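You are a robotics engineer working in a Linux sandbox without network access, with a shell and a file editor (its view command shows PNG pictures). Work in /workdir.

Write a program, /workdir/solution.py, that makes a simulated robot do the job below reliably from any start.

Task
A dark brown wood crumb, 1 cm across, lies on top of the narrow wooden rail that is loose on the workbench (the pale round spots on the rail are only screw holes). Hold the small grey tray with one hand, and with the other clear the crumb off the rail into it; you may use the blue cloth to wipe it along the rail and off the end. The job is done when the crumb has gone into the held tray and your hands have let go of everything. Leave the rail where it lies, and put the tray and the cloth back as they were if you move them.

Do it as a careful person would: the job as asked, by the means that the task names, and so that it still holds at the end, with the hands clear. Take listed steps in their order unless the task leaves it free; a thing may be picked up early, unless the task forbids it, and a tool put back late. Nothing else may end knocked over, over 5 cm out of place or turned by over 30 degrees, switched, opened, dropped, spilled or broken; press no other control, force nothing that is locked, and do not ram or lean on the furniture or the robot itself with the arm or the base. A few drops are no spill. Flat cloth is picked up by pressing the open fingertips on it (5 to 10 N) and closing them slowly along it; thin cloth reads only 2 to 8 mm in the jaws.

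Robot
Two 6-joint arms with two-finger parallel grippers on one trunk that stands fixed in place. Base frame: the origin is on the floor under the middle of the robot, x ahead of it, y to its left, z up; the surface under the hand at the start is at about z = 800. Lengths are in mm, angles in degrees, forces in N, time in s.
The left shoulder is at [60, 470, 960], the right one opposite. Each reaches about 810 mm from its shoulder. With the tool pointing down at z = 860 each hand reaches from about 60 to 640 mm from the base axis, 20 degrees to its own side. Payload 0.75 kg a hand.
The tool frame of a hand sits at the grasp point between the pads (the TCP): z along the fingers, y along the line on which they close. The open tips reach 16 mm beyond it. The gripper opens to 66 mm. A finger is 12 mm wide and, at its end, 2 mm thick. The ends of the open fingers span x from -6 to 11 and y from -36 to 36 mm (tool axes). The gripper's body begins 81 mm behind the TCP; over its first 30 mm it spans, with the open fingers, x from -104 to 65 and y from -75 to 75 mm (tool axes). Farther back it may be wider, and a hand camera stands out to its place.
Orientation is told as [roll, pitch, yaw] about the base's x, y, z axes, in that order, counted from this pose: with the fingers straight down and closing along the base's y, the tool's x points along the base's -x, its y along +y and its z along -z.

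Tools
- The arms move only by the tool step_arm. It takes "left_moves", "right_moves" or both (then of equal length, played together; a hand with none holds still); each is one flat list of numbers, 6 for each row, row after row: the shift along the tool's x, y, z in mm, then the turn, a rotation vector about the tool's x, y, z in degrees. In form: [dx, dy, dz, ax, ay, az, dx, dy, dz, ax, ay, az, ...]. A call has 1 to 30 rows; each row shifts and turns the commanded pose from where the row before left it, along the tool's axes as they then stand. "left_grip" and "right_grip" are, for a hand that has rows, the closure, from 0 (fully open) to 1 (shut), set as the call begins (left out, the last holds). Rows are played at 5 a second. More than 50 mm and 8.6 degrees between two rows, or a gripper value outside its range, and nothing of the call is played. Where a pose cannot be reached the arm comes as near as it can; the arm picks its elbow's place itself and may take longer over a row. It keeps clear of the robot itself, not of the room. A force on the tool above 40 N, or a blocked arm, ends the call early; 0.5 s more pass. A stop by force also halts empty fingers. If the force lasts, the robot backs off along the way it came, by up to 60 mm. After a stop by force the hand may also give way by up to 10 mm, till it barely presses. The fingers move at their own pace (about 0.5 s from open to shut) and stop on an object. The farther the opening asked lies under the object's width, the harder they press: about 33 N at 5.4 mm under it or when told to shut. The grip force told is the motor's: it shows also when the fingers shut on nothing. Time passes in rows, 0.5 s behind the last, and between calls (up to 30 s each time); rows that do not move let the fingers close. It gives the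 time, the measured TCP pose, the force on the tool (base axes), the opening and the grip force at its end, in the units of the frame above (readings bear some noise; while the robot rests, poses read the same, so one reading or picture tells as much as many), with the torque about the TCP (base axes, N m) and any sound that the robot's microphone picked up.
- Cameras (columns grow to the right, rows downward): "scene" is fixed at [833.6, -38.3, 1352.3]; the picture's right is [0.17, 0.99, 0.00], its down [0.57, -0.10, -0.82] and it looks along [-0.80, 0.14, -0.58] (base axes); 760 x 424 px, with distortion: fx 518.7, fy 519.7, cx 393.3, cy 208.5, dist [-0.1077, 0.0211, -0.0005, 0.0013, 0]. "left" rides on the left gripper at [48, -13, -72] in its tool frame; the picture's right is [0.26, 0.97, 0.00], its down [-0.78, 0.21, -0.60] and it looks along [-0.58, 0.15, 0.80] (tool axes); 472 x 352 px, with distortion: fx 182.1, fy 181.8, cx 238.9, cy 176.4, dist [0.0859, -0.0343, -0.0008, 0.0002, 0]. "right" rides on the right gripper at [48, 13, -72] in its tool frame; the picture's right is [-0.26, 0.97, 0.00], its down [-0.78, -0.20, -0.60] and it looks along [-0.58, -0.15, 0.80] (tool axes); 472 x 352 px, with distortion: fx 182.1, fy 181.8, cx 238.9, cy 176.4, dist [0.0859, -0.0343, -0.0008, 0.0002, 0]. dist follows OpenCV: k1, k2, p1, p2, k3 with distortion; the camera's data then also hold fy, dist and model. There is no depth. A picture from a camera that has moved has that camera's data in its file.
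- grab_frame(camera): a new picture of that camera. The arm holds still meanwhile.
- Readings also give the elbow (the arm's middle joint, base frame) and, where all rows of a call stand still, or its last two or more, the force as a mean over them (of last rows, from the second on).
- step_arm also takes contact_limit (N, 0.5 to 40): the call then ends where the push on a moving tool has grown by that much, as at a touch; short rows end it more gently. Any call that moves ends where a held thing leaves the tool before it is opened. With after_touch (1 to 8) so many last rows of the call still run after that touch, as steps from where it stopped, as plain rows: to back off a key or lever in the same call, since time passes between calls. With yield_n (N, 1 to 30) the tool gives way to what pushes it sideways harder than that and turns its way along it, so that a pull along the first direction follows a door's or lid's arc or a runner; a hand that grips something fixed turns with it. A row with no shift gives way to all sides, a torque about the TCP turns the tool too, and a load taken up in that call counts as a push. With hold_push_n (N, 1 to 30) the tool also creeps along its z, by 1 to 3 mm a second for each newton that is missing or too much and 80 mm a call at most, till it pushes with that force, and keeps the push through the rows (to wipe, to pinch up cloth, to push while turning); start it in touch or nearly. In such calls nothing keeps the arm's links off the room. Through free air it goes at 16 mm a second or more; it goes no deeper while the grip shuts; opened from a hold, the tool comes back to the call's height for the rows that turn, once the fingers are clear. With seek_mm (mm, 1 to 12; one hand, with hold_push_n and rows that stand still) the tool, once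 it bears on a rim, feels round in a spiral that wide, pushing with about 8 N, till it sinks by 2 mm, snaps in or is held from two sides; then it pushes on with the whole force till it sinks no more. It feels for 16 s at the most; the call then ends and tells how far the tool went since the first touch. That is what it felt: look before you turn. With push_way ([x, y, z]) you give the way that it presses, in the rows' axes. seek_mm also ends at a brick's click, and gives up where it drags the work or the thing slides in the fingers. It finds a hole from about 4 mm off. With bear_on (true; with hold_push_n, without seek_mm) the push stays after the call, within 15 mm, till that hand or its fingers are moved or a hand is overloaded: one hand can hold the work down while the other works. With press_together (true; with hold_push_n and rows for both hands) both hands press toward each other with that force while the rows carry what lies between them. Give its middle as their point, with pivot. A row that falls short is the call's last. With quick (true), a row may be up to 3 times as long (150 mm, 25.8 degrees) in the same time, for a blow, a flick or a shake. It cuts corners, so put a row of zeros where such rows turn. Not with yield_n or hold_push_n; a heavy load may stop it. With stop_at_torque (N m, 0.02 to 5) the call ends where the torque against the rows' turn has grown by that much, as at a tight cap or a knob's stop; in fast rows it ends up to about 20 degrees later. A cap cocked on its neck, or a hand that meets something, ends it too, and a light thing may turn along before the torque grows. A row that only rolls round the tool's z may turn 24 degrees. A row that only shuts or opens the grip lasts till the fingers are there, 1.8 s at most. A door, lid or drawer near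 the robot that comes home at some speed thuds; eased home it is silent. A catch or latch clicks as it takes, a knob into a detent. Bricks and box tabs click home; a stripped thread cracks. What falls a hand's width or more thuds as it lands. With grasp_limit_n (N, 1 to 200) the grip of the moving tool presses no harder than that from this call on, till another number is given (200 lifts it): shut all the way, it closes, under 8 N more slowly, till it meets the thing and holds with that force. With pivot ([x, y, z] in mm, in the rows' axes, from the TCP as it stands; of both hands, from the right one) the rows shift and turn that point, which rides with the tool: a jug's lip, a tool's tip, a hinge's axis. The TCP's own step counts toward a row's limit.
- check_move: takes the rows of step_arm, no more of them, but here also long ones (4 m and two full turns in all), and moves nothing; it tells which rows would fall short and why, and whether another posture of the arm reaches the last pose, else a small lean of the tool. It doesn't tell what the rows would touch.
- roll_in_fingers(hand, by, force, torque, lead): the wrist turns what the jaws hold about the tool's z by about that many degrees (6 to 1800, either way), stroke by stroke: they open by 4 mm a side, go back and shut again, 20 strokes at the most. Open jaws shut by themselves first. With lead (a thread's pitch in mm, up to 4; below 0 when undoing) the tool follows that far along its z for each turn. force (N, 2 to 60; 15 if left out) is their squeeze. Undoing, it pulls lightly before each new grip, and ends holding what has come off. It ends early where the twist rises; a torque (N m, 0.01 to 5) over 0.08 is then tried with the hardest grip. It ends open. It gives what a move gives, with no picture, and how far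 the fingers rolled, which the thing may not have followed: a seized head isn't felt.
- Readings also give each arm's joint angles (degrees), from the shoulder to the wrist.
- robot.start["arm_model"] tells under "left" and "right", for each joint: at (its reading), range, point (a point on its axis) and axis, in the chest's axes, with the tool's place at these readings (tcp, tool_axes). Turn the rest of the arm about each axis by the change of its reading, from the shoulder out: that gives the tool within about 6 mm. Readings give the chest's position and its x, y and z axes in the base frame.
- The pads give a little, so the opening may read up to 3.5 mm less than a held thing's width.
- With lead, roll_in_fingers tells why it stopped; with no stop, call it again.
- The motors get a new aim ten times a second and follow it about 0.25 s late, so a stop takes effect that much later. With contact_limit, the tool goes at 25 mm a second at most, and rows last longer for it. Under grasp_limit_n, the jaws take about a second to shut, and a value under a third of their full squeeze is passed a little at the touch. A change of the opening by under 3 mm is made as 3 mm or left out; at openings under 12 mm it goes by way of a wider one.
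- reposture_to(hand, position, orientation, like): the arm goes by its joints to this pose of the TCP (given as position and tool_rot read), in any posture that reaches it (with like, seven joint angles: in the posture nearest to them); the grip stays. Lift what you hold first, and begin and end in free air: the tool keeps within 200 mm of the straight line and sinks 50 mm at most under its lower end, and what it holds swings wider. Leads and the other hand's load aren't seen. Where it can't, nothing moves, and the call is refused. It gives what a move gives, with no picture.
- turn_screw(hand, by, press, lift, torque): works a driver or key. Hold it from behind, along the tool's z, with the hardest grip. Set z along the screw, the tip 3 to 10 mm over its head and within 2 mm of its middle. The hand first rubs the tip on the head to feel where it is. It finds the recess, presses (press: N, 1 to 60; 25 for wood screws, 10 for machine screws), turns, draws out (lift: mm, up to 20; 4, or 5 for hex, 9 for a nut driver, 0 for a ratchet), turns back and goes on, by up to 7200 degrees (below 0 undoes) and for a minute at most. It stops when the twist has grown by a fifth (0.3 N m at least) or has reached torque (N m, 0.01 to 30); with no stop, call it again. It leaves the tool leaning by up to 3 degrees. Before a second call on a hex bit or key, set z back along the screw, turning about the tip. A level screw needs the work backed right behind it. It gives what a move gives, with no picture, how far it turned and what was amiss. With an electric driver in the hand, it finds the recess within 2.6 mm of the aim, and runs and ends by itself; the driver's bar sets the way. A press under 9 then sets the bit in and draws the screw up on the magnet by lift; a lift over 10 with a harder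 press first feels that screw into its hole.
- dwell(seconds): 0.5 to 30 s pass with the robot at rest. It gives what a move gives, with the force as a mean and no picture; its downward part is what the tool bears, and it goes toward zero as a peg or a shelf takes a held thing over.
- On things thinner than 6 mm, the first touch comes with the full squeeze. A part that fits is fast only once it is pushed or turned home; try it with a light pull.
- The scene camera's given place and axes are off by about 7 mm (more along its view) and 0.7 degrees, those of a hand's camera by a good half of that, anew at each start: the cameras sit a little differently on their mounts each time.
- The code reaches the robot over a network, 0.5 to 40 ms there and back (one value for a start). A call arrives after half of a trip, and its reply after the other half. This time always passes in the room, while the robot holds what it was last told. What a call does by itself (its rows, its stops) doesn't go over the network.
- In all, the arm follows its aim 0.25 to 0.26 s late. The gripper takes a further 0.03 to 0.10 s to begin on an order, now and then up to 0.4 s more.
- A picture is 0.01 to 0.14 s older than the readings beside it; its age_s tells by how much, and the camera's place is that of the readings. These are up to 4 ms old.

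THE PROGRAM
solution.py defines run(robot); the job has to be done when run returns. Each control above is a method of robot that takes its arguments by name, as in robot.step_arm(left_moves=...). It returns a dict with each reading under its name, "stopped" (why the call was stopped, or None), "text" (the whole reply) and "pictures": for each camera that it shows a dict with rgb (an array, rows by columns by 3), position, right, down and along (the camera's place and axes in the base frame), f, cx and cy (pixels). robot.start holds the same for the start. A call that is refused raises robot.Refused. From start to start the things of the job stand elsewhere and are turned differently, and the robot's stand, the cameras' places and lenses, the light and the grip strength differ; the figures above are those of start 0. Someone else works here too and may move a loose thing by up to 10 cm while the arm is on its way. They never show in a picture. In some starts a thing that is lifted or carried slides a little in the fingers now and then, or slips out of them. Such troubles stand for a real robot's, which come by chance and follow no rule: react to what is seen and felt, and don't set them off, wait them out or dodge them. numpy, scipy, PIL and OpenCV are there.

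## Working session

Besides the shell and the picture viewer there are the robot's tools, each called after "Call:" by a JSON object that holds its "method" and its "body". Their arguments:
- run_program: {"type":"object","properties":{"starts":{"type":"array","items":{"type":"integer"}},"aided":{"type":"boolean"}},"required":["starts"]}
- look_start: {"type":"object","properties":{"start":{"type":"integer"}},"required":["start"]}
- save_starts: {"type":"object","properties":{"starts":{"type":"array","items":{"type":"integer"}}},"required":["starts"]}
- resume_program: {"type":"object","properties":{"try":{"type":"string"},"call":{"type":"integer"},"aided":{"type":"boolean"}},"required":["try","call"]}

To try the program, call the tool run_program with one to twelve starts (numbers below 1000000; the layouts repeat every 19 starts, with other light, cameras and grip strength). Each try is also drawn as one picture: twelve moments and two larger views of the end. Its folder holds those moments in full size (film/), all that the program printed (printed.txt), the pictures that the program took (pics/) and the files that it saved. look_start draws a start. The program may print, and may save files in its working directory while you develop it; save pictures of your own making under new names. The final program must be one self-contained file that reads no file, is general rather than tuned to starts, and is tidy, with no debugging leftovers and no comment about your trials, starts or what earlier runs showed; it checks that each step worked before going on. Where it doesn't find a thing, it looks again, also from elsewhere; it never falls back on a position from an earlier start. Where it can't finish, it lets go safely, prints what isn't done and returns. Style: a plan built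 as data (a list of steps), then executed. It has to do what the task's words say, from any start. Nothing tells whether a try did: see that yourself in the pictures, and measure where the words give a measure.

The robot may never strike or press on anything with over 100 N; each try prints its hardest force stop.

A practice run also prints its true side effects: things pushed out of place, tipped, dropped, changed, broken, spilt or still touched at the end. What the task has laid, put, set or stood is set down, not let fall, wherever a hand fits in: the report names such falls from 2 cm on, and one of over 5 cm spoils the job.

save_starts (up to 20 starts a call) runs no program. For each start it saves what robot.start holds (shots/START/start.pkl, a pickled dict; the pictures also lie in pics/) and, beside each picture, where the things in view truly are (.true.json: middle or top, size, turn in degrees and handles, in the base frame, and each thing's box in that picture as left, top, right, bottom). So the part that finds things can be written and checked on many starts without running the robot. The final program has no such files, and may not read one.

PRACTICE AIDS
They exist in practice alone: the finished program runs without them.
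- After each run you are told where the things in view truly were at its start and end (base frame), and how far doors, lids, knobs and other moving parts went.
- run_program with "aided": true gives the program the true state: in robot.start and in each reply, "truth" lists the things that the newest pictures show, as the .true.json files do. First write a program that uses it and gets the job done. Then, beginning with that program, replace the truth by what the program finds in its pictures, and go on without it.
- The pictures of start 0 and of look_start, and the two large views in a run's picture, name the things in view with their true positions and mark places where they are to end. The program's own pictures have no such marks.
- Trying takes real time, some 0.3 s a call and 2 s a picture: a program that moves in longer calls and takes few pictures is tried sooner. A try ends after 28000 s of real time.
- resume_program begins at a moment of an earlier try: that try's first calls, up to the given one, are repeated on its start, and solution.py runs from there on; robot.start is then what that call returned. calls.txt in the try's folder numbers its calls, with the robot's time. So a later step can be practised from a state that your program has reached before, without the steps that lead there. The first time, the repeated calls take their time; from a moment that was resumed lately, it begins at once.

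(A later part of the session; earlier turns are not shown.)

```bash
cd /workdir/dev; cat p0_debug.py p1_motion.py p2_camera.py
```

```text
import pickle
import numpy as np
np.set_printoptions(suppress=True, linewidth=220, precision=1)
def log(*a):
    with open('log.txt', 'a') as f: print(' '.join(str(x) for x in a).replace('array', '').replace('np.float64', ''), file=f)
SHOTS = [0]
def keep(reply, side, width, tag=''):
    SHOTS[0] += 1
    pickle.dump(dict(pic=reply['pictures'][side], truth=reply.get('truth'), width=width, side=side, tag=tag), open('v%03d_%s.pkl' % (SHOTS[0], side), 'wb'))
    T = {t['name']: t for t in reply.get('truth') or []}
    log('LOOK', SHOTS[0], side, tag, *['%s %s %d %d' % (n[-4:], [int(v) for v in T[n]['centre']], T[n]['yaw'], T[n]['tilt']) for n in ('screw tray', 'bung chip') if n in T])
"""Clear a wood crumb off a rail into a tray.

The left hand takes the tray by one wall and holds it just off the rail's end. The right hand pinches
the crumb off the rail and sets it down in the held tray. The tray then goes back to its place.

Lengths are in mm and angles in degrees. A hand's position is the point between its fingertips. Each
hand steers by its own camera, so that the error in its readings drops out as it comes near.
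"""
from collections import Counter, namedtuple

import cv2
import numpy as np
from scipy import ndimage
from scipy.optimize import least_squares
from scipy.spatial.transform import Rotation

UP = np.array([0.0, 0.0, 1.0])
TIP = np.array([0.0, 0.0, 16.0])        # from the TCP to the fingertips, in tool axes
OPEN = 66.0
BENCH_Z = 800.0
TRAY = np.array([130.0, 90.0, 32.0])
TRAY_CORNER, TRAY_FLARE, TRAY_WALL = 10.0, 1.0, 2.0
RAIL = np.array([641.0, 32.0, 38.0])
CRUMB_HEIGHT = 5.0


class Setback(Exception):
    """A step did not work out."""


# ---------------------------------------------------------------- geometry

def turn(vector):
    return Rotation.from_rotvec(vector, degrees=True).as_matrix()


def turn_of(matrix):
    return Rotation.from_matrix(matrix).as_rotvec(degrees=True)


def way(heading):
    return np.array([np.cos(np.radians(heading)), np.sin(np.radians(heading)), 0.0])


def wrap(angle):
    return (angle + 180.0) % 360.0 - 180.0


def apart(a, b):
    """The level distance between two points."""
    return float(np.linalg.norm((a - b)[:2]))


def leaning(heading, lean):
    """Tool axes that point down and `lean` degrees toward `heading`, with the camera on that side."""
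    s, c = np.sin(np.radians(lean)), np.cos(np.radians(lean))
    x, z = way(heading) * c + UP * s, way(heading) * s - UP * c
    return np.column_stack([x, np.cross(z, x), z])


class Pose:
    """A place and three axes. The tray's are the middle of its underside and its long side, short side and up."""

    def __init__(self, p, R):
        self.p, self.R = np.array(p, float), np.array(R, float)

    def at(self, local):
        return self.p + np.asarray(local, float) @ self.R.T

    def local(self, point):
        return (np.asarray(point, float) - self.p) @ self.R

    def __matmul__(self, other):
        return Pose(self.at(other.p), self.R @ other.R)

    def inverse(self):
        return Pose(-self.p @ self.R, self.R.T)

    def shifted(self, by):
        return Pose(self.p + by, self.R)

    @property
    def heading(self):
        return np.degrees(np.arctan2(self.R[1, 0], self.R[0, 0]))


# ---------------------------------------------------------------- arms

class Chain:
    """Forward and inverse kinematics of one arm."""

    def __init__(self, model, chest):
        self.used = [i for i, axis in enumerate(model["axis"]) if np.linalg.norm(axis) > 0.5]
        self.q0 = np.array(model["at"], float)[self.used]
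        self.range = np.array(model["range"], float)[self.used]
        self.axes = np.array(model["axis"], float)[self.used]
        self.axes /= np.linalg.norm(self.axes, axis=1)[:, None]
        self.points = np.array(model["point"], float)[self.used] + chest
        self.R0 = Rotation.from_matrix(np.array(model["tool_axes"], float).T).as_matrix()
        self.p0 = np.array(model["tcp"], float) + chest + self.R0 @ TIP

    def forward(self, q):
        """The hand's pose and the Jacobian at the joint angles q."""
        R, t, axes, points = np.eye(3), np.zeros(3), [], []
        for axis, point, T in zip(self.axes, self.points, turn(self.axes * (q - self.q0)[:, None])):
            axes.append(R @ axis)
            points.append(R @ point + t)
            t, R = t + R @ (point - T @ point), R @ T
        p, axes = R @ self.p0 + t, np.array(axes)
        return Pose(p, R @ self.R0), np.vstack([np.radians(np.cross(axes, p - np.array(points))).T, axes.T])

    def inverse(self, goal, seed):
        q = np.array(seed, float)
        for _ in range(40):
            pose, J = self.forward(q)
            miss = np.r_[goal.p - pose.p, turn_of(goal.R @ pose.R.T)]
            if np.abs(miss).max() < 0.005:
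                return q
            step = np.linalg.solve(J.T @ J + 1e-4 * np.eye(6), J.T @ miss)
            q += step * min(1.0, 15.0 / np.abs(step).max())
        return None


class Arm:
    """One arm, moved along joint paths with the dead band of each joint's friction made up for."""

    def __init__(self, robot, side):
        self.robot, self.side = robot, side
        self.chain = Chain(robot.start["arm_model"][side], np.array(robot.start["chest position"], float))
        self.read(robot.start)
        self.aim = self.pose
        self.offset = np.zeros(6)
        self.sense = np.zeros(6)

    def read(self, reply):
        side = self.side
        R = Rotation.from_euler("xyz", reply[side + "_tool_rot"], degrees=True).as_matrix() @ np.diag([-1.0, 1.0, -1.0])
        self.pose = Pose(np.array(reply[side + "_position"], float) + R @ TIP, R)
        self.width = reply[side + "_gripper_width"]
        joints = np.array(reply[side + "_joint angles"], float)[self.chain.used]
        q = self.chain.inverse(self.pose, joints)
        self.q = joints if q is None else q

    def ease(self, goal):
        """How many degrees this pose keeps from the joints' stops, a straight elbow and a straight wrist."""
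        q = self.chain.inverse(goal, self.q)
        if q is None:
            return -90.0
        return min((q - self.chain.range[:, 0]).min(), (self.chain.range[:, 1] - q).min(), q[2] - 25.0, q[4] - 12.0)

    def lead(self, q):
        """How far each joint's command has to run ahead of q. The shoulder's share grows with its load."""
        load = np.clip(q[1] / 30.0, -0.3, 1.6)
        middle = np.array([0.05, -0.05 - 0.5 * load, 0.0, 0.0, -0.1, 0.0])
        half = np.array([0.1, 1.0 + 0.25 * load, 0.22, 0.08, 0.2, 0.05])
        return middle + self.offset + half * self.sense

    def play(self, aims, **options):
        """Command these poses in turn. Returns False if the robot stopped on the way."""
        rows = []
        for aim in aims:
            shift, spin = aim.at(-TIP) - self.aim.at(-TIP), turn_of(self.aim.R.T @ aim.R)
            n = int(max(np.linalg.norm(shift) / 48.0, np.linalg.norm(spin) / 8.3)) + 1
            rows += [np.r_[(self.aim.R @ turn(spin * i / n)).T @ shift / n, spin / n] for i in range(n)]
            self.aim = aim
        for k in range(0, len(rows), 30):
            reply = self.robot.step_arm(**{self.side + "_moves": np.ravel(rows[k:k + 30]).tolist()}, **options)
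            self.read(reply)
            if reply["stopped"]:
                log('STOP', self.side, reply["stopped"])
                self.aim, self.offset = self.pose, np.zeros(6)
                return False
        return True

    def follow(self, path, learn):
        aims, before = [], self.q
        for q in path:
            moving = np.abs(q - before) > 0.06
            self.sense = np.where(moving, np.sign(q - before), self.sense)
            before = np.where(moving, q, before)
            aims.append(self.chain.forward(q + self.lead(q))[0])
        done = self.play(aims)
        if done and learn:
            self.offset = np.clip(self.offset + 0.6 * np.clip(path[-1] - self.q, -1.0, 1.0), -2.5, 2.5)
        return done

    def line(self, goal, pace, about):
        """Joint angles on the way to `goal`. The point `about` (tool axes) goes straight, some `pace` mm a step."""
        start = self.pose.at(about)
        shift, spin = goal.at(about) - start, turn_of(goal.R @ self.pose.R.T)
        n = int(max(np.linalg.norm(shift) / pace, np.linalg.norm(spin) / min(6.0, pace / 2.5)) * 1.25) + 1
        path, q = [], self.q
        for s in np.arange(1, n + 1) / n:
            s = 0.5 * s + 0.5 * s * s * (3 - 2 * s)
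            R = turn(spin * s) @ self.pose.R
            q = self.chain.inverse(Pose(start + shift * s - R @ about, R), q)
            if q is None or (q < self.chain.range[:, 0]).any() or (q > self.chain.range[:, 1]).any():
                raise Setback("the %s hand does not reach %s" % (self.side, goal.p.round()))
            path.append(q)
        return path

    def move(self, goal, pace=25.0, within=None, learn=True, about=(0.0, 0.0, 0.0)):
        """Go straight to `goal`; with `within`, go on correcting till the hand is that near."""
        path = self.line(goal, pace, about)
        done = self.follow(path, learn)
        for _ in range(4 if within else 0):
            if not done or np.linalg.norm(self.pose.p - goal.p) < within:
                break
            done = self.follow(path[-1:], learn)
        log('move', self.side, goal.p.round(1), 'err', (self.pose.p - goal.p).round(1), 'q', self.q.round(0), 'off', self.offset.round(1))
        if not done:
            raise Setback("the %s hand was stopped on its way" % self.side)

    def lower_till_touch(self, goal, depth):
        """Sink straight down from `goal`, `depth` mm at most, till the hand stalls on something."""
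        heights = [self.pose.p[2]]
        for sunk in np.arange(2.0, depth, 2.0):
            self.move(goal.shifted(-UP * sunk), pace=4.0, learn=False)
            heights.append(self.pose.p[2])
            if len(heights) > 2 and heights[-3] - heights[-1] < 1.3 and heights[-1] > goal.p[2] - sunk + 2.5:
                return True
        return False

    def grip(self, width, force=200.0, wait=2):
        self.play([self.aim] * wait, **{self.side + "_grip": float(1.0 - width / OPEN), "grasp_limit_n": force})
        log('grip', self.side, width, '->', self.width)


# ---------------------------------------------------------------- pictures

def sample(image, pixels):
    grid = np.asarray(pixels, np.float32)
    shape = grid.shape[:-1]
    grid = grid.reshape(-1, shape[-1], 2)
    out = cv2.remap(np.asarray(image, np.float32), grid[..., 0], grid[..., 1], cv2.INTER_LINEAR, borderMode=cv2.BORDER_REPLICATE)
    return out.reshape(shape + image.shape[2:])


def plane_grid(centre, heading, along, across):
    """Points of a level grid: columns run along `heading`, rows across it."""
    return centre + along[None, :, None] * way(heading) + across[:, None, None] * way(heading + 90)


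class View:
    """One picture with its camera's place, and its pixels sorted by colour relative to the bench."""

    def __init__(self, picture):
        self.rgb = np.asarray(picture["rgb"], np.float32)
        self.K = np.array([[picture["f"], 0, picture["cx"]], [0, picture.get("fy", picture["f"]), picture["cy"]], [0, 0, 1.0]])
        self.dist = np.array(picture.get("dist", np.zeros(5)), float)
        self.origin = np.array(picture["position"], float)
        self.axes = Rotation.from_matrix(np.array([picture[k] for k in ("right", "down", "along")], float)).as_matrix()
        self.free = np.ones(self.rgb.shape[:2], np.uint8)
        self.sort_colours()

    def sort_colours(self):
        logs = np.log(cv2.GaussianBlur(self.rgb, (0, 0), 1.0) + 6.0)
        tones = np.dstack([logs[..., 2] - logs[..., 0], logs[..., 0] + logs[..., 2] - 2 * logs[..., 1], logs.mean(2)])
        spots = self.project(plane_grid(np.array([430.0, 0.0, BENCH_Z]), 0, np.arange(-200, 200, 5.0), np.arange(-500, 400, 5.0)))
        seen = sample(tones, spots)[self.inside(spots)]
        if len(seen) < 200:
            seen = tones[::4, ::4].reshape(-1, 3)
        seen = seen[seen[:, 2] > np.percentile(seen[:, 2], 95) - 0.6]
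        seen = seen[seen[:, 0] < np.percentile(seen[:, 0], 5) + 0.35]
        self.bench_tone = np.median(seen[seen[:, 1] < np.percentile(seen[:, 1], 20) + 0.06], 0)
        self.blue, self.red, self.light = np.moveaxis(tones - self.bench_tone, 2, 0)
        red = cv2.GaussianBlur(self.red, (0, 0), 1.0)
        self.bench = (red < 0.05) & (self.blue < 0.28) & (self.light > -0.9)
        self.brown = (red >= 0.05) & (self.blue < 0.22) & (self.light < 0.1)
        self.grey = (self.blue > 0.28) & (self.blue < 0.95) & (self.light > -0.75)

    def project(self, points):
        local = (np.asarray(points, float) - self.origin) @ self.axes.T
        depth = np.maximum(local[..., 2], 1e-3)
        x, y = local[..., 0] / depth, local[..., 1] / depth
        k1, k2, p1, p2, k3 = self.dist
        r2 = x * x + y * y
        gain = 1 + r2 * (k1 + r2 * (k2 + r2 * k3))
        u = self.K[0, 0] * (x * gain + 2 * p1 * x * y + p2 * (r2 + 2 * x * x)) + self.K[0, 2]
        v = self.K[1, 1] * (y * gain + p1 * (r2 + 2 * y * y) + 2 * p2 * x * y) + self.K[1, 2]
        return np.where((r2 < 3.2)[..., None], np.stack([u, v], -1), -1000.0)

    def slide_to(self, point, z):
        """The point at height z that is seen in the same direction as `point`."""
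        ray = point - self.origin
        return self.origin + ray * (z - self.origin[2]) / ray[2]

    def inside(self, pixels):
        h, w = self.rgb.shape[:2]
        return (pixels[..., 0] > 2) & (pixels[..., 0] < w - 3) & (pixels[..., 1] > 2) & (pixels[..., 1] < h - 3)

    def shows(self, pixels):
        return self.inside(pixels) & (sample(self.free, pixels) > 0.99)

    def edges(self, signal, pixels, normals, reach):
        """Where `signal` drops most steeply along each normal, and by how much."""
        steps = np.arange(-reach, reach + 0.01, 0.25)
        line = pixels[:, None] + normals[:, None] * steps[None, :, None]
        drop = sample(signal, line - normals[:, None]) - sample(signal, line + normals[:, None])
        best = drop.argmax(1)
        rows = np.arange(len(pixels))
        return line[rows, best], np.where((best > 0) & (best < len(steps) - 1), drop[rows, best], 0.0)


def outward_normals(pixels, ahead):
    tangents = ahead - pixels
    tangents /= np.maximum(np.linalg.norm(tangents, axis=-1, keepdims=True), 1e-9)
    return np.stack([-tangents[..., 1], tangents[..., 0]], -1)


class HandCamera:
    """A hand's camera. Its true seat on the hand is found from where the open fingertips show."""

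    OUTLINE = np.array([[12.5, 9.2, -18.0], [8.4, 2.7, 0.0], [8.4, 0.0, 0.0], [-1.2, 0.0, 0.0], [-5.2, 0.0, -22.0]])
    PARTS = ([((-1.7, 9.0), (-0.3, 3.2), 0.5), ((-11.0, 21.5), (-0.5, 21.0), -52.0)],
             [((-11.0, 22.0), (-0.5, 22.0), -52.0), ((-13.0, 31.0), (-0.5, 23.0), -60.0), ((-18.0, 34.0), (-0.5, 28.0), -88.0)])

    def __init__(self, arm):
        self.arm = arm
        first = View(arm.robot.start["pictures"][arm.side])
        self.mount_p, self.mount_R = arm.pose.local(first.origin), first.axes @ arm.pose.R
        self.shift = np.zeros(3)
        self.open_views = []
        self.place(first)

    def look(self):
        reply = self.arm.robot.grab_frame(camera=self.arm.side)
        keep(reply, self.arm.side, self.arm.width)
        return self.place(View(reply["pictures"][self.arm.side]))

    def place(self, view):
        R = view.axes.T @ self.mount_R
        view.hand = Pose(view.origin - R @ self.mount_p, R)
        view.width = self.arm.width
        if view.width > 60 and len(self.open_views) < 4:
            self.open_views.append(view)
            self.calibrate()
        view.origin = view.hand.at(self.mount_p + self.shift)
        for side in (-1, 1):
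            for part in self.PARTS:
                corners = np.array([[x, side * (y + view.width / 2), z] for xs, ys, z in part for x in xs for y in ys])
                mix = np.linspace(0, 1, 25)[:, None, None, None]
                pixels = view.project(view.hand.at((corners[:, None] * mix + corners[None] * (1 - mix)).reshape(-1, 3)))
                cv2.fillConvexPoly(view.free, cv2.convexHull(pixels[pixels[:, 0] > -999].round().astype(np.int32)), 0)
        view.free = cv2.erode(view.free, np.ones((3, 3), np.uint8))
        return view

    def outline(self, view, shift):
        points, ahead = [], []
        for side in (-1, 1):
            for i, n in ((0, 8), (2, 5), (3, 8)):
                a, b = (self.OUTLINE[i:i + 2] + [0, view.width / 2, 0]) * [1, side, 1]
                points.append(a + (b - a) * ((np.arange(n) + 0.7) / (n + 0.4))[:, None])
                ahead.append(points[-1] + (b - a) * side * 0.01)
        pixels, ahead = (view.project(view.origin + (np.vstack(P) - self.mount_p - shift[..., None, :]) @ view.hand.R.T) for P in (points, ahead))
        return pixels, outward_normals(pixels, ahead)

    def calibrate(self):
        back = self.mount_p / np.linalg.norm(self.mount_p)
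        up = np.cross([0, 1, 0], back)
        across = np.arange(-11, 11.1, 1.0)
        shifts = np.stack(np.meshgrid(across, across, np.arange(-9, 9.1, 2.25)), -1).reshape(-1, 3) @ np.array([up, np.cross(back, up), back])
        score = 0
        for view in self.open_views:
            pixels, normals = self.outline(view, shifts)
            score = score + np.clip(sample(view.light, pixels + 2 * normals) - sample(view.light, pixels - 2 * normals), -0.3, 0.5).mean(1)
        shift = shifts[score.argmax()]
        for _ in range(2):
            found = []
            for view in self.open_views:
                pixels, normals = self.outline(view, shift)
                found.append((view, normals) + view.edges(-np.exp(view.light), pixels, normals, 3.0))

            def misses(x):
                return np.concatenate([((self.outline(v, x)[0] - e) * n).sum(1)[s > 0.08] for v, n, e, s in found] + [x / 6.0])

            shift = least_squares(misses, shift, loss="soft_l1", f_scale=0.5).x
        self.shift = shift
```

```bash
cd /workdir/dev; cat p3_vision.py
```

```text
# ---------------------------------------------------------------- finding things

def tray_ring():
    """Points round the tray's rim, counter-clockwise from above, and the outward direction at each."""
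    points, outward = [], []
    half = TRAY[:2] / 2 - TRAY_CORNER
    for k, corner in enumerate(((1, 1), (-1, 1), (-1, -1), (1, -1))):
        centre = np.r_[half * corner, 0.0]
        for angle in 90 * k + np.array([20, 45, 70]):
            points.append(centre + TRAY_CORNER * way(angle))
            outward.append(way(angle))
        for run in np.arange(1.0, 2 * half[k % 2], 5.0):
            points.append(centre + TRAY_CORNER * way(90 * k + 90) + run * way(90 * k + 180))
            outward.append(way(90 * k + 90))
    return np.array(points), np.array(outward)


def fit_tray(view, guess, slack, doubt=(4.0, 1.5)):
    """Fit the tray's outline to the picture. Returns the pose and the share of the outline in view that matched.

    The guess may be off by `slack` mm sideways. Height and tilt are fitted too, since a hand's readings
    are off by some degrees; `doubt` tells how much (mm, degrees) they are expected to differ."""
    blue, red = view.rgb[..., 2], view.rgb[..., 0]
    signal = cv2.GaussianBlur(blue - np.exp(view.bench_tone[0]) * red, (0, 0), 0.8) / np.exp(view.bench_tone[2])
    signal = np.clip(np.maximum(signal, (blue - 215.0) / 80.0), 0.0, 0.3) * (view.blue < 1.0)
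    ring, outward = tray_ring()
    rim, foot = ring + UP * (TRAY[2] - 0.5), ring - outward * TRAY_FLARE + UP * 1.5
    wall_seen = ((guess.local(view.origin) - rim) * (outward * TRAY[2] - UP * TRAY_FLARE)).sum(1) > 0
    outline = np.where(wall_seen[:, None], foot, rim)
    stiffness = np.diag(np.array([slack, slack, doubt[0], doubt[1], doubt[1], slack]) ** -2.0)
    first_reach = max(slack * view.K[0, 0] / np.linalg.norm(guess.p - view.origin), 4.0)

    def moved(x):
        return Pose(guess.p + x[:3], turn(x[3:]) @ guess.R)

    x = np.zeros(6)
    for reach in np.geomspace(first_reach, 3.0, 4):
        pose = moved(x)
        pixels = view.project(pose.at(outline))
        normals = outward_normals(pixels, view.project(pose.at(outline + 0.1 * np.cross(UP, outward))))
        found, strength = view.edges(signal, pixels, normals, reach)
        shown = view.shows(pixels + 2 * normals) & view.shows(pixels - 2 * normals)
        use = shown & view.shows(found) & (strength > 0.04)
        if use.sum() < 15:
            return guess, 0.0

        def misses(x):
            """Where a wall's outside shows but lies in the shade, the edge that is found is the rim's."""
            off = ((view.project(moved(x).at([outline[use], rim[use]])) - found[use]) * normals[use]).sum(-1)
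            return np.where(np.abs(off[0]) < np.abs(off[1]) + 1.0, off[0], off[1])

        for scale in (reach, reach / 2, reach / 3):
            miss = misses(x)
            J = np.column_stack([np.clip((misses(x + step) - miss) / 0.01, -20, 20) for step in 0.01 * np.eye(6)])
            weighted = J.T / (1 + (miss / scale) ** 2) ** 2 / (0.6 * reach) ** 2
            x = x - np.linalg.solve(weighted @ J + stiffness, weighted @ miss + stiffness @ x)
    return moved(x), (np.abs(misses(x)) < 1.5).sum() / max(shown.sum(), 24)


def find_tray(view, z=BENCH_Z):
    """Search the whole bench for the tray. Returns its pose, or None."""
    cell = 4.0
    grid = plane_grid(np.array([0.0, 0.0, z + TRAY[2] * 0.6]), 0, np.arange(120, 760, cell), np.arange(-400, 560, cell))
    pixels = view.project(grid)
    shown = view.shows(pixels)
    grey, bench = sample(view.grey, pixels) * shown, sample(view.bench, pixels) * shown
    span = np.arange(-26, 27) * cell
    best = np.full(grey.shape, -1.0), np.zeros(grey.shape)
    for heading in range(0, 180, 6):
        spots = plane_grid(np.zeros(3), -heading, span, span)
        beyond = np.maximum(np.abs(spots[..., 0]) - TRAY[0] / 2, np.abs(spots[..., 1]) - TRAY[1] / 2)
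        inner, ring = beyond < 0, (beyond > 6) & (beyond < 24)
        score = (cv2.filter2D(grey - bench, -1, inner / inner.sum(), borderType=cv2.BORDER_CONSTANT)
                 + cv2.filter2D(0.5 * bench - 1.5 * grey, -1, ring / ring.sum(), borderType=cv2.BORDER_CONSTANT))
        best = np.maximum(best[0], score), np.where(score > best[0], heading, best[1])
    peak = np.unravel_index(best[0].argmax(), grey.shape)
    if best[0][peak] < 0.6:
        return None
    pose, share = fit_tray(view, Pose(np.r_[grid[peak][:2], z], turn(UP * best[1][peak])), 14.0, (6.0, 2.5))
    log('find_tray', round(best[0][peak], 2), round(share, 2), pose.p, round(pose.heading, 1))
    return pose if share > 0.55 else None


def locate_tray(view, guess):
    """The tray near its expected pose, else wherever the picture shows it. Returns its pose, or None."""
    pose, share = fit_tray(view, guess, 10.0)
    log('locate_tray', round(share, 2), pose.p, round(pose.heading, 1), 'tilt', np.degrees(pose.R[:2, 2]))
    if share < 0.7:
        pose = find_tray(view, guess.p[2])
    if pose and abs(wrap(pose.heading - guess.heading)) > 90:
        pose = Pose(pose.p, pose.R @ turn(UP * 180))
    return pose


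class Rail:
    """The rail's top: a point on its middle line (the left end, if `end_seen`) and the heading to that end."""

    def __init__(self, end, heading, end_seen):
        self.end, self.heading, self.end_seen = end, heading, end_seen

    def at(self, back, across=0.0, up=0.0):
        return self.end - way(self.heading) * back + way(self.heading + 90) * across + UP * up

    def local(self, point):
        return -(point - self.end) @ way(self.heading), (point - self.end) @ way(self.heading + 90)


def find_rail(view, z=BENCH_Z):
    """The longest narrow brown strip that has bench on both sides. Returns a Rail, or None."""
    cell = 1.5
    grid = plane_grid(np.array([0.0, 0.0, z + RAIL[2] / 2]), 0, np.arange(220, 700, cell), np.arange(-700, 320, cell))
    pixels = view.project(grid)
    shown = view.shows(pixels)
    brown = ((sample(view.brown, pixels) > 0.5) & shown).astype(np.uint8)
    brown = cv2.morphologyEx(brown, cv2.MORPH_OPEN, np.ones((4, 4), np.uint8))
    brown = cv2.morphologyEx(brown, cv2.MORPH_CLOSE, np.ones((13, 5), np.uint8))
    count, labels, stats, _ = cv2.connectedComponentsWithStats(brown)
    best, rail = 0.0, None
    for label in np.flatnonzero(stats[1:, cv2.CC_STAT_AREA] * cell ** 2 > 700) + 1:
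        spots = grid[labels == label]
        centre = spots.mean(0)
        axis = np.linalg.eigh(np.cov(spots[:, :2].T))[1][:, 1]
        heading = np.degrees(np.arctan2(axis[1], axis[0])) % 180
        strip = measure_strip(view, centre, heading, np.ptp(spots @ way(heading)) / 2 + 40)
        if strip and strip[0] > best:
            best, rail = strip
    return rail


def measure_strip(view, centre, heading, half_length):
    """Straighten a brown strip by its two edges and find its left end. Returns (length, Rail), or None."""
    along, across = np.arange(-half_length, half_length, 1.0), np.arange(-55, 55.1, 0.5)
    for _ in range(2):
        pixels = view.project(plane_grid(centre, heading, along, across))
        shown = view.shows(pixels)
        brown, bench = sample(view.brown, pixels) * shown, sample(view.bench, pixels) * shown
        flank = np.r_[np.ones(14), np.zeros(15)][:, None] / 14
        rises, falls = (cv2.filter2D(bench, -1, k) * cv2.filter2D(brown, -1, k[::-1].copy()) for k in (flank, flank[::-1].copy()))
        low, high = across[rises[:130].argmax(0)], across[90 + falls[90:].argmax(0)]
        good = (rises[:130].max(0) > 0.5) & (falls[90:].max(0) > 0.5) & (high - low > 22) & (high - low < 80)
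        if good.sum() < 20:
            return None
        slope, offset = least_squares(lambda x: x[0] * along[good] + x[1] - (low + high)[good] / 2, [0.0, 0.0], loss="cauchy").x
        centre, heading = centre + way(heading + 90) * offset, heading + np.degrees(np.arctan(slope))
    core = np.abs(across) < 9
    seen = shown[core].mean(0) > 0.5
    wood = ndimage.binary_opening(seen & (brown[core].sum(0) > 0.5 * shown[core].sum(0)), np.ones(3))
    if not wood.any():
        return None
    last = np.flatnonzero(wood)[-1]
    lit = sample(view.light, pixels)[core].mean(0) > -0.7
    end_seen = last + 9 < len(along) and seen[last + 2:last + 9].all() and (lit & seen)[last + 3:last + 30].any()
    end = centre + way(heading) * (along[last] + 0.5)
    face_seen = (view.origin - end) @ way(heading) > 0
    edge = view.slide_to(end, end[2] + (-RAIL[2] / 2 if face_seen else RAIL[2] / 2))
    end = end + way(heading) * ((edge - end) @ way(heading)) + UP * RAIL[2] / 2
    return good.sum(), Rail(end, heading, bool(end_seen))


def dark_spots(view, grid, cell, ground, allowed):
    """Crumb-sized spots on a level grid that are darker than the `ground` round them.

    Returns (contrast, point) pairs, the best first."""
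    pixels = view.project(grid)
    shown = view.shows(pixels) & ground
    light = sample(np.log(view.rgb.mean(2) + 6.0), pixels)
    weight = cv2.GaussianBlur(shown.astype(np.float32), (0, 0), 1.4 / cell)
    smooth = cv2.GaussianBlur(light * shown, (0, 0), 1.4 / cell) / np.maximum(weight, 1e-3)
    rows, columns = np.indices(light.shape)
    around = []
    for angle in range(0, 360, 30):
        spot = np.stack([columns, rows], -1) + way(angle)[:2] * 8.0 / cell
        around.append(np.where(sample(weight, spot) > 0.5, sample(smooth, spot), np.inf))
    lengthwise = np.minimum(around[0], around[6])
    count = np.isfinite(around).sum(0)
    level = np.minimum(np.take_along_axis(np.sort(around, 0), (count // 4)[None], 0)[0], lengthwise + 0.03)
    contrast = np.where(allowed & (weight > 0.7) & (count >= 6) & np.isfinite(lengthwise), level - smooth, 0.0)
    peaks = np.argwhere((contrast == ndimage.maximum_filter(contrast, int(14 / cell))) & (contrast > 0.03))
    spots = []
    for r, c in sorted(peaks, key=lambda rc: -contrast[tuple(rc)])[:4]:
        near = np.hypot(rows - r, columns - c) * cell < 5.5
        mass = np.clip(smooth[r, c] + 0.6 * contrast[r, c] - smooth, 0, None) * near * shown
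        spots.append((float(contrast[r, c]), (grid * mass[..., None]).sum((0, 1)) / mass.sum()))
    return spots


def crumbs_on_rail(view, rail):
    cell = 0.7
    along, across = np.arange(-RAIL[0], 60, cell), np.arange(-30, 30, cell)
    along = along[view.inside(view.project(plane_grid(rail.end, rail.heading, along, np.zeros(1)))[0])]
    if len(along) < 40:
        return []
    grid = plane_grid(rail.at(0, 0, CRUMB_HEIGHT / 2), rail.heading, along, across)

    def within(margin):
        return (np.abs(across) < RAIL[1] / 2 - margin)[:, None] & (along < (-margin if rail.end_seen else 60))[None]

    return dark_spots(view, grid, cell, within(0.5), within(3.0) & (sample(view.blue, view.project(grid)) < 0.25))


def crumbs_on_bench(view, rail):
    cell = 1.0
    along, across = np.arange(-400, 260, cell), np.arange(-190, 190, cell)
    grid = plane_grid(rail.at(0, 0, CRUMB_HEIGHT / 2 - RAIL[2]), rail.heading, along, across)
    bench = (sample(view.bench, view.project(grid)) > 0.5).astype(np.uint8)
    ground = cv2.morphologyEx(bench, cv2.MORPH_CLOSE, cv2.getStructuringElement(cv2.MORPH_ELLIPSE, (19, 19))) > 0
    return dark_spots(view, grid, cell, ground, ground)


def crumbs_in_tray(view, tray):
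    cell = 0.8
    grid = plane_grid(UP * (TRAY_WALL + CRUMB_HEIGHT / 2), 0, np.arange(-75, 75, cell), np.arange(-55, 55, cell))
    floor = (np.abs(grid[..., :2]) < TRAY[:2] / 2).all(-1)
    return dark_spots(view, tray.at(grid), cell, floor, floor)
```

```bash
cd /workdir/dev; cat p4_job.py
```

```text
# ---------------------------------------------------------------- choosing poses

TRAY_JAWS, CRUMB_JAWS = 34.0, 19.0      # openings for the approach
TRAY_LIFT, TRAY_GAP = 18.0, 12.0        # the held tray: over the bench, off the rail's end
STAND_FRONT, STAND_TOP = 195.0, 865.0   # the robot's own stand


def room_for_hand(hand, width, rail):
    """The least distance from a hand at this pose to the rail and to the robot's stand."""
    rings = ((-1.2, 8.4, 3.0, 0.0), (-5.0, 13.0, 10.0, -18.0), (-8.5, 18.0, 17.0, -38.0), (-13.0, 31.0, 23.0, -60.0))
    fingers = [[x, side * (width / 2 + y), z] for *xs, y, z in rings for x in xs for side in (-1, 1)]
    points = hand.at(fingers + [[x, y, -97.0] for x in (-104, 0, 65) for y in (-75, -40, 0, 40, 75)])
    back, across = rail.local(points)
    off_rail = np.column_stack([np.maximum(-back, back - RAIL[0]), np.abs(across) - RAIL[1] / 2, points[:, 2] - rail.end[2]])
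    off_stand = points[:, [0, 2]] - [STAND_FRONT, STAND_TOP]
    return min(np.linalg.norm(np.maximum(off, 0), axis=1).min() for off in (off_rail, off_stand))


def tray_grips():
    """The ways to pinch one of the tray's walls, leaning along it, as poses in the tray's axes."""
    for wall in (0, 90, 180, 270):
        out, behind = (TRAY[1] / 2, 26.0) if wall % 180 else (TRAY[0] / 2, 10.0)
        for heading in (wall - 90, wall + 90):
            for lean in (28.0, 20.0):
                yield Pose(way(wall) * (out - 1.5) - way(heading) * behind + UP * (TRAY[2] - 22.0), leaning(heading, lean))


def off_the_end(tray, rail, gap):
    """The tray shifted level till it lies `gap` mm off the rail's end, a little to the robot's side."""
    extent = np.abs(way(rail.heading - tray.heading)[:2]) @ (TRAY[:2] / 2 - TRAY_CORNER) + TRAY_CORNER
    return Pose(np.r_[rail.at(-gap - extent, 25.0)[:2], tray.p[2]], tray.R)


def holding_pose(tray, grip, rail):
    """The tray lifted off the rail's end, turned so that the left hand keeps away from the right one."""
    on_short_wall = abs(grip.p[0]) > TRAY[1] / 2
    twist = 25.0 * np.sign(grip.p @ way(grip.heading + 90)) * on_short_wall
    by = wrap(rail.heading + 180 + twist - grip.heading - tray.heading)
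    return off_the_end(Pose(tray.p + UP * TRAY_LIFT, tray.R @ turn(UP * by)), rail, 35.0)


def choose_grip(arm, tray, rail):
    def merit(grip):
        hand = tray @ grip
        turning = abs(wrap(hand.heading - rail.heading - 180))
        if turning > 115:
            return -np.inf
        ease = min(arm.ease(pose) for pose in (hand, hand.shifted(UP * 100), holding_pose(tray, grip, rail) @ grip))
        worst = min(ease, room_for_hand(hand, TRAY_JAWS, rail), 18.0)
        return worst + (worst > 0) * (abs(grip.p[1]) / 10 + 20 * grip.R[2, 0] - turning / 45)

    grip = max(tray_grips(), key=merit)
    log('grip choice', grip.p, round((tray @ grip).heading), 'merit', round(merit(grip), 1))
    if merit(grip) <= 0:
        raise Setback("no wall of the tray can be taken")
    return grip


def over_crumb(crumb, R):
    """The hand's pose with the crumb between the fingertips, toward their lower corner."""
    pad = np.array([3.6 - 4.5 * R[2, 0], 0.0, 0.0])
    return Pose(np.r_[(crumb - R @ (pad - [0, 0, 2.0]))[:2], crumb[2] - CRUMB_HEIGHT / 2], R)


def choose_pinch(arm, crumb, rail):
    """Tool axes for the pinch: closing across the rail, or along it where the rail is in the way."""
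    def merit(choice):
        twist, lean = choice
        hand = over_crumb(crumb, leaning(rail.heading + twist, lean))
        room = room_for_hand(hand.shifted(UP * 10), CRUMB_JAWS, rail)
        return min(arm.ease(hand), arm.ease(hand.shifted(UP * 55)), 2 * room, 14.0) - abs(twist + 5) / 30 - abs(lean - 14) / 4

    twist, lean = max(((twist, lean) for twist in (-20, -5, 25, 60, 90) for lean in (-12, -4, 6, 14, 22)), key=merit)
    log('pinch choice', twist, lean, round(merit((twist, lean)), 1))
    return leaning(rail.heading + twist, lean)


def choose_release(arm, tray, holder, R):
    """A spot on the tray's floor (its axes) that is in easy reach, and far from the walls and the other hand."""
    def merit(spot):
        return min(arm.ease(Pose(tray.at(spot), R)), 15.0) + (apart(spot, holder) - apart(tray.at(spot), arm.pose.p)) / 10

    return max((np.array([x, y, 0.0]) for x in (-37, -18, 0, 18, 37) for y in (-17, 0, 17)), key=merit)


def way_round(start, goal, rail):
    """Tray poses that lead from `start` to `goal` round the rail's end, turning only well clear of it."""
    def leaving(pose):
        back, across = rail.local(pose.p)
        short = back + np.hypot(*TRAY[:2]) / 2 + 15.0
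        if short < 5:
            return [pose]
        aside = way(rail.heading + 90) * np.sign(across) * 10.0 * (abs(across) > TRAY[1] / 2)
        return [pose, pose.shifted(aside + way(rail.heading) * short)]

    return leaving(start) + leaving(goal)[::-1]


# ---------------------------------------------------------------- the job

LEFT_LOOKOUTS = [Pose([410, 270, 1060], leaning(-90, 45)), Pose([340, 140, 1040], leaning(-90, 35)),
                 Pose([480, 200, 1000], leaning(-70, 35)), Pose([400, 380, 1040], leaning(-90, 35))]
RIGHT_LOOKOUTS = [Pose([400, -160, 1020], leaning(90, 42)), Pose([460, -110, 990], leaning(90, 38)),
                  Pose([360, -260, 1000], leaning(90, 42)), Pose([350, -60, 1000], leaning(90, 38))]
CRUMB_LOOKOUTS = [(70, 0, 110), (90, 12, 60), (170, 0, 70), (60, 70, 90), (90, -50, 90), (190, 70, 90), (270, 0, 90)]


class Job:
    """What is known so far, and the steps that add to it. `facts` holds what has been checked to be so."""

    def __init__(self, robot):
        self.robot = robot
        self.left, self.right = Arm(robot, "left"), Arm(robot, "right")
        self.left_eye, self.right_eye = HandCamera(self.left), HandCamera(self.right)
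        self.facts = set()
        self.tray = self.left_rail = None       # as the left hand sees them
        self.rail = self.held_tray = None       # as the right hand sees them
        self.home = None                        # the tray's pose before it was first taken
        self.in_hand = None                     # the tray's pose in the left hand's axes
        self.crumb = None

    # -- looking

    def find_rail(self):
        for lookout in RIGHT_LOOKOUTS:
            self.right.move(lookout)
            self.rail = find_rail(self.right_eye.look())
            if self.rail and self.rail.end_seen:
                log('rail', self.rail.end, round(self.rail.heading, 1))
                return self.facts.add("rail found")
        raise Setback("the rail's end is not to be seen")

    def find_tray(self):
        self.raise_hand(self.left, 90.0)
        for lookout in LEFT_LOOKOUTS:
            self.left.move(lookout)
            view = self.left_eye.look()
            rail = find_rail(view)
            agrees = rail and rail.end_seen and apart(rail.end, self.rail.end) < 130
            self.left_rail = Rail(rail.end, self.rail.heading, True) if agrees else self.left_rail or self.rail
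            self.tray = find_tray(view)
            log('left rail', agrees, self.left_rail.end, round(self.left_rail.heading, 1))
            if self.tray:
                return self.facts.add("tray found")
        raise Setback("the tray is not to be seen")

    def look_at_rail(self):
        """A picture from the right hand. It also brings the rail's place up to date."""
        view = self.right_eye.look()
        rail = find_rail(view)
        if rail and not rail.end_seen:
            rail = Rail(rail.at(rail.local(self.rail.end)[0]), rail.heading, True)
        view.rail = rail or self.rail
        if view.hand.p[2] > self.rail.end[2] + 40:
            self.rail = view.rail
        return view

    def spot_crumb(self, view):
        """The middle of the crumb, on the rail or else on the bench, or None."""
        on_rail, on_bench = crumbs_on_rail(view, view.rail), []
        spots = [p for contrast, p in on_rail if contrast > (0.15 if view.rail.local(p)[0] > 12 else 0.22)]
        if not spots:
            on_bench = crumbs_on_bench(view, view.rail)
            spots = [p for contrast, p in on_bench if contrast > 0.5]
        log('spots', [(round(c, 2), p) for c, p in on_rail[:3]], [(round(c, 2), p) for c, p in on_bench[:2]])
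        return spots[0] if spots else None

    def shows_crumb_inside(self, view, tray):
        spots = crumbs_in_tray(view, tray)
        log('inside', [(round(c, 2), tray.local(p)) for c, p in spots[:3]])
        return any(contrast > 0.45 for contrast, _ in spots)

    def check_tray_held(self):
        """Measure how the tray sits in the left hand; it may have slid, or slipped out."""
        view = self.left_eye.look()
        pose, share = fit_tray(view, view.hand @ self.in_hand, 12.0)
        in_hand = view.hand.inverse() @ pose
        log('in hand', round(share, 2), 'width', self.left.width, 'slid', in_hand.inverse().p - self.in_hand.inverse().p, turn_of(self.in_hand.R.T @ in_hand.R))
        if share < 0.55 or in_hand.inverse().p[2] > TRAY[2] - 8:
            self.facts -= {"tray found", "tray held", "tray brought", "tray lined up"}
            self.left.grip(TRAY_JAWS)
            raise Setback("the tray is not in the hand")
        self.in_hand = in_hand

    def check_crumb_held(self):
        if not 1.5 < self.right.width < 11.0:
            self.facts -= {"crumb found", "crumb held"}
            raise Setback("the crumb is not in the fingers")

    # -- moving

    def raise_hand(self, arm, height):
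        """Straight up, till the fingertips are so high over the bench."""
        short = BENCH_Z + height - arm.pose.p[2]
        if short > 3:
            arm.move(arm.pose.shifted(UP * short), pace=8.0)

    def make_room(self):
        """Take the right hand back along the rail, away from the tray."""
        if self.rail.local(self.right.pose.p)[0] < 150:
            self.raise_hand(self.right, 75.0)
            self.right.move(Pose(self.rail.at(190, 0, 50), leaning(self.rail.heading, 20)), pace=15.0)

    def carry_tray(self, goal):
        start = self.left.pose @ self.in_hand
        for pose in way_round(Pose(np.r_[start.p[:2], goal.p[2]], start.R), goal, self.left_rail):
            self.left.move(pose @ self.in_hand.inverse(), pace=10.0, about=self.in_hand.p)
        self.check_tray_held()

    # -- the steps

    def take_tray(self):
        self.make_room()
        self.raise_hand(self.left, 70.0)
        grip = choose_grip(self.left, self.tray, self.left_rail)
        for height, leeway in ((110, 35.0), (45, 15.0), (45, 6.0), (0, 7.0)):
            self.left.move((self.tray @ grip).shifted(UP * height), pace=20.0 if height else 7.0)
            before, self.tray = self.tray, locate_tray(self.left_eye.look(), self.tray)
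            if not self.tray:
                self.facts.discard("tray found")
                raise Setback("the tray is not where it was seen")
            if apart(self.tray.at(grip.p), before.at(grip.p)) > leeway or abs(wrap(self.tray.heading - before.heading)) > leeway:
                raise Setback("the tray has moved")
            if self.left.width > TRAY_JAWS + 5 or self.left.width < TRAY_JAWS - 5:
                self.left.grip(TRAY_JAWS)
        self.home = self.home or self.tray
        self.left.grip(0.0, wait=5)
        self.in_hand = grip.inverse()
        self.facts.add("tray held")
        self.left.move(self.left.pose.shifted(UP * TRAY_LIFT), pace=4.0)
        self.check_tray_held()

    def bring_tray(self):
        self.carry_tray(holding_pose(self.tray, self.in_hand.inverse(), self.left_rail))
        self.facts.add("tray brought")

    def line_up_tray(self):
        """The right camera sees both the rail's end and the tray, and so guides the left hand."""
        self.raise_hand(self.right, 75.0)
        self.right.move(Pose(self.rail.at(45, 10, 130), leaning(self.rail.heading, 32)))
        for _ in range(3):
            view = self.look_at_rail()
            self.held_tray = locate_tray(view, self.left.pose @ self.in_hand)
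            if not self.held_tray:
                raise Setback("the right hand does not see the tray")
            miss = off_the_end(self.held_tray, self.rail, TRAY_GAP).p - self.held_tray.p
            log('line up', miss)
            if np.linalg.norm(miss) < 7:
                return self.facts.add("tray lined up")
            self.left.move(self.left.pose.shifted(miss), pace=6.0)
        raise Setback("the tray does not come to the rail's end")

    def find_crumb(self):
        self.raise_hand(self.right, 75.0)
        self.right.grip(OPEN)
        for back, across, height in CRUMB_LOOKOUTS:
            self.right.move(Pose(self.rail.at(back, across, height), leaning(self.rail.heading, 28)))
            view = self.look_at_rail()
            tray = locate_tray(view, self.held_tray) if "crumb touched" in self.facts and back < 80 else None
            if tray and self.shows_crumb_inside(view, tray):
                self.check_tray_held()
                return self.facts.add("crumb in tray")
            self.crumb = self.spot_crumb(view)
            if self.crumb is not None:
                return self.facts.add("crumb found")
        raise Setback("the crumb is not to be seen")

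    def hover_over_crumb(self, R):
        """Come down over the crumb in two looks; it must stay about where it was. Returns the last view."""
        for height, leeway in ((55, 30.0), (14, 8.0)):
            self.right.move(over_crumb(self.crumb, R).shifted(UP * height), pace=15.0)
            view = self.look_at_rail()
            before, self.crumb = self.crumb, self.spot_crumb(view)
            if self.crumb is None:
                self.facts.discard("crumb found")
                raise Setback("the crumb is not where it was seen")
            if apart(self.crumb, before) > leeway:
                raise Setback("the crumb has moved")
        return view

    def pinch_crumb(self):
        self.raise_hand(self.right, 70.0)
        self.right.grip(CRUMB_JAWS)
        R = choose_pinch(self.right, self.crumb, self.rail)
        view = self.hover_over_crumb(R)
        goal, height, correction = over_crumb(self.crumb, R), 11.0, np.zeros(3)
        for _ in range(3):
            above = goal.shifted(correction + UP * height)
            self.right.move(above.shifted(UP * 6), pace=4.0)
            self.right.move(above, pace=3.0)
            if not self.right.lower_till_touch(above, height + 18):
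                raise Setback("the fingertips do not come down by the crumb")
            goal = over_crumb(view.slide_to(self.crumb, self.right.pose.p[2] + CRUMB_HEIGHT / 2), R)
            miss = goal.p - self.right.pose.p
            log('touch', self.right.pose.p, 'miss', miss @ R)
            log('touch look', self.right_eye.look() and '')
            if abs(miss @ R[:, 0]) < 1.8 and abs(miss @ R[:, 1]) < 3.0:
                break
            height, correction = 5.0, 0.5 * (above.p - self.right.pose.p) * [1, 1, 0]
        self.facts.add("crumb touched")
        self.right.grip(0.0, force=5.0, wait=6)
        log('pinched look', self.right_eye.look() and '')
        self.check_crumb_held()
        self.facts.add("crumb held")
        self.right.move(self.right.pose.shifted(UP * 13), pace=3.0)
        self.check_crumb_held()

    def set_crumb_in_tray(self):
        self.check_tray_held()
        R = leaning(self.rail.heading - 15, 27)
        spot = choose_release(self.right, self.held_tray, self.in_hand.inverse().p, R)
        self.raise_hand(self.right, RAIL[2] + 10)
        self.right.move(Pose(self.rail.at(25, 0, 14), R), pace=8.0)
        self.raise_hand(self.right, self.held_tray.at(UP * TRAY[2])[2] + 16 - BENCH_Z)
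        for height in (TRAY[2] + 14, TRAY_WALL + 8):
            self.check_crumb_held()
            tray = locate_tray(self.right_eye.look(), self.held_tray)
            if not tray:
                self.facts.discard("tray lined up")
                raise Setback("the right hand does not see the tray")
            self.held_tray = tray
            self.right.move(Pose(tray.at(spot + UP * height), R), pace=6.0)
        self.check_tray_held()
        self.right.grip(15.0)
        self.facts -= {"crumb found", "crumb held"}
        self.right.move(self.right.pose.shifted(UP * 15 - R[:, 2] * 60), pace=8.0)
        view = self.right_eye.look()
        if not self.shows_crumb_inside(view, locate_tray(view, self.held_tray) or self.held_tray):
            raise Setback("the crumb does not show in the tray")
        self.facts.add("crumb in tray")

    def put_tray_back(self):
        self.make_room()
        self.carry_tray(self.home.shifted(UP * TRAY_LIFT))
        above = self.home.shifted(UP * 8) @ self.in_hand.inverse()
        self.left.move(above, pace=3.0)
        touched = self.left.lower_till_touch(above, 22.0)
        log('set down', touched, self.left.pose.p - above.p)
        self.left.grip(TRAY_JAWS)
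        self.facts -= {"tray found", "tray held", "tray brought", "tray lined up"}
        self.raise_hand(self.left, 55.0)
        self.tray = locate_tray(self.left_eye.look(), self.home)
        if not self.tray or apart(self.tray.p, self.home.p) > 12 or abs(wrap(self.tray.heading - self.home.heading)) > 8:
            raise Setback("the tray does not stand as it stood")
        self.facts.add("tray back")

    def clear_hands(self):
        for arm in (self.right, self.left):
            self.raise_hand(arm, 170.0)
            arm.grip(OPEN)
        view = self.left_eye.look()
        self.shows_crumb_inside(view, locate_tray(view, self.home) or self.home)
        self.facts.add("hands clear")

    def take_stock(self):
        """After a setback: find out what the hands still hold."""
        reply = self.robot.dwell(seconds=0.5)
        self.left.read(reply)
        self.right.read(reply)
        for fact, check in (("crumb held", self.check_crumb_held), ("tray held", self.check_tray_held)):
            try:
                if fact in self.facts:
                    check()
            except Setback as setback:
                print("Setback:", setback)

    def let_go(self):
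        """Give up safely: set down what is held, and lift the hands."""
        def set_crumb_down():
            above = Pose(self.rail.at(60, 0, 14), leaning(self.rail.heading - 5, 14))
            self.raise_hand(self.right, 70.0)
            self.right.move(above, pace=8.0)
            self.right.lower_till_touch(above, 28.0)
            self.right.grip(CRUMB_JAWS)

        def set_tray_down():
            self.left.lower_till_touch(self.left.pose, 40.0)
            self.left.grip(TRAY_JAWS)

        for fact, action in (("crumb held", set_crumb_down), ("tray held", self.put_tray_back), ("tray held", set_tray_down)):
            try:
                if fact in self.facts:
                    action()
            except (Setback, self.robot.Refused) as setback:
                print("Setback:", setback)
        for arm in (self.right, self.left):
            try:
                self.raise_hand(arm, 170.0)
            except (Setback, self.robot.Refused) as setback:
                print("Setback:", setback)


# A step is due as long as none of the facts under `unless` holds. The first step that is due is done
# next, so after a setback the plan goes on from wherever the checks have put it.
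Step = namedtuple("Step", "name action unless tries")
PLAN = [
    Step("find the rail", Job.find_rail, {"rail found"}, 2),
    Step("find the tray", Job.find_tray, {"tray found", "tray back"}, 8),
    Step("take hold of the tray", Job.take_tray, {"tray held", "tray back"}, 12),
    Step("bring the tray to the rail", Job.bring_tray, {"tray brought", "crumb in tray"}, 8),
    Step("line the tray up with the rail's end", Job.line_up_tray, {"tray lined up", "crumb in tray"}, 8),
    Step("find the crumb", Job.find_crumb, {"crumb found", "crumb in tray"}, 8),
    Step("pinch the crumb", Job.pinch_crumb, {"crumb held", "crumb in tray"}, 12),
    Step("set the crumb down in the tray", Job.set_crumb_in_tray, {"crumb in tray"}, 8),
    Step("put the tray back", Job.put_tray_back, {"tray back"}, 6),
    Step("clear the hands", Job.clear_hands, {"hands clear"}, 3),
]


def run(robot):
    job, tried = Job(robot), Counter()
    while True:
        due = [step for step in PLAN if not step.unless & job.facts]
        if not due:
            print("Done: the crumb is in the tray, and the tray is back in its place.")
            return
        step = due[0]
        tried[step.name] += 1
        if tried[step.name] > step.tries:
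            job.let_go()
            print("Not done:", "; ".join(step.name for step in due))
            return
        log('STEP', step.name)
        try:
            step.action(job)
        except (Setback, robot.Refused) as setback:
            log('SETBACK', setback)
            print("Setback (%s): %s" % (step.name, setback))
            job.take_stock()
```

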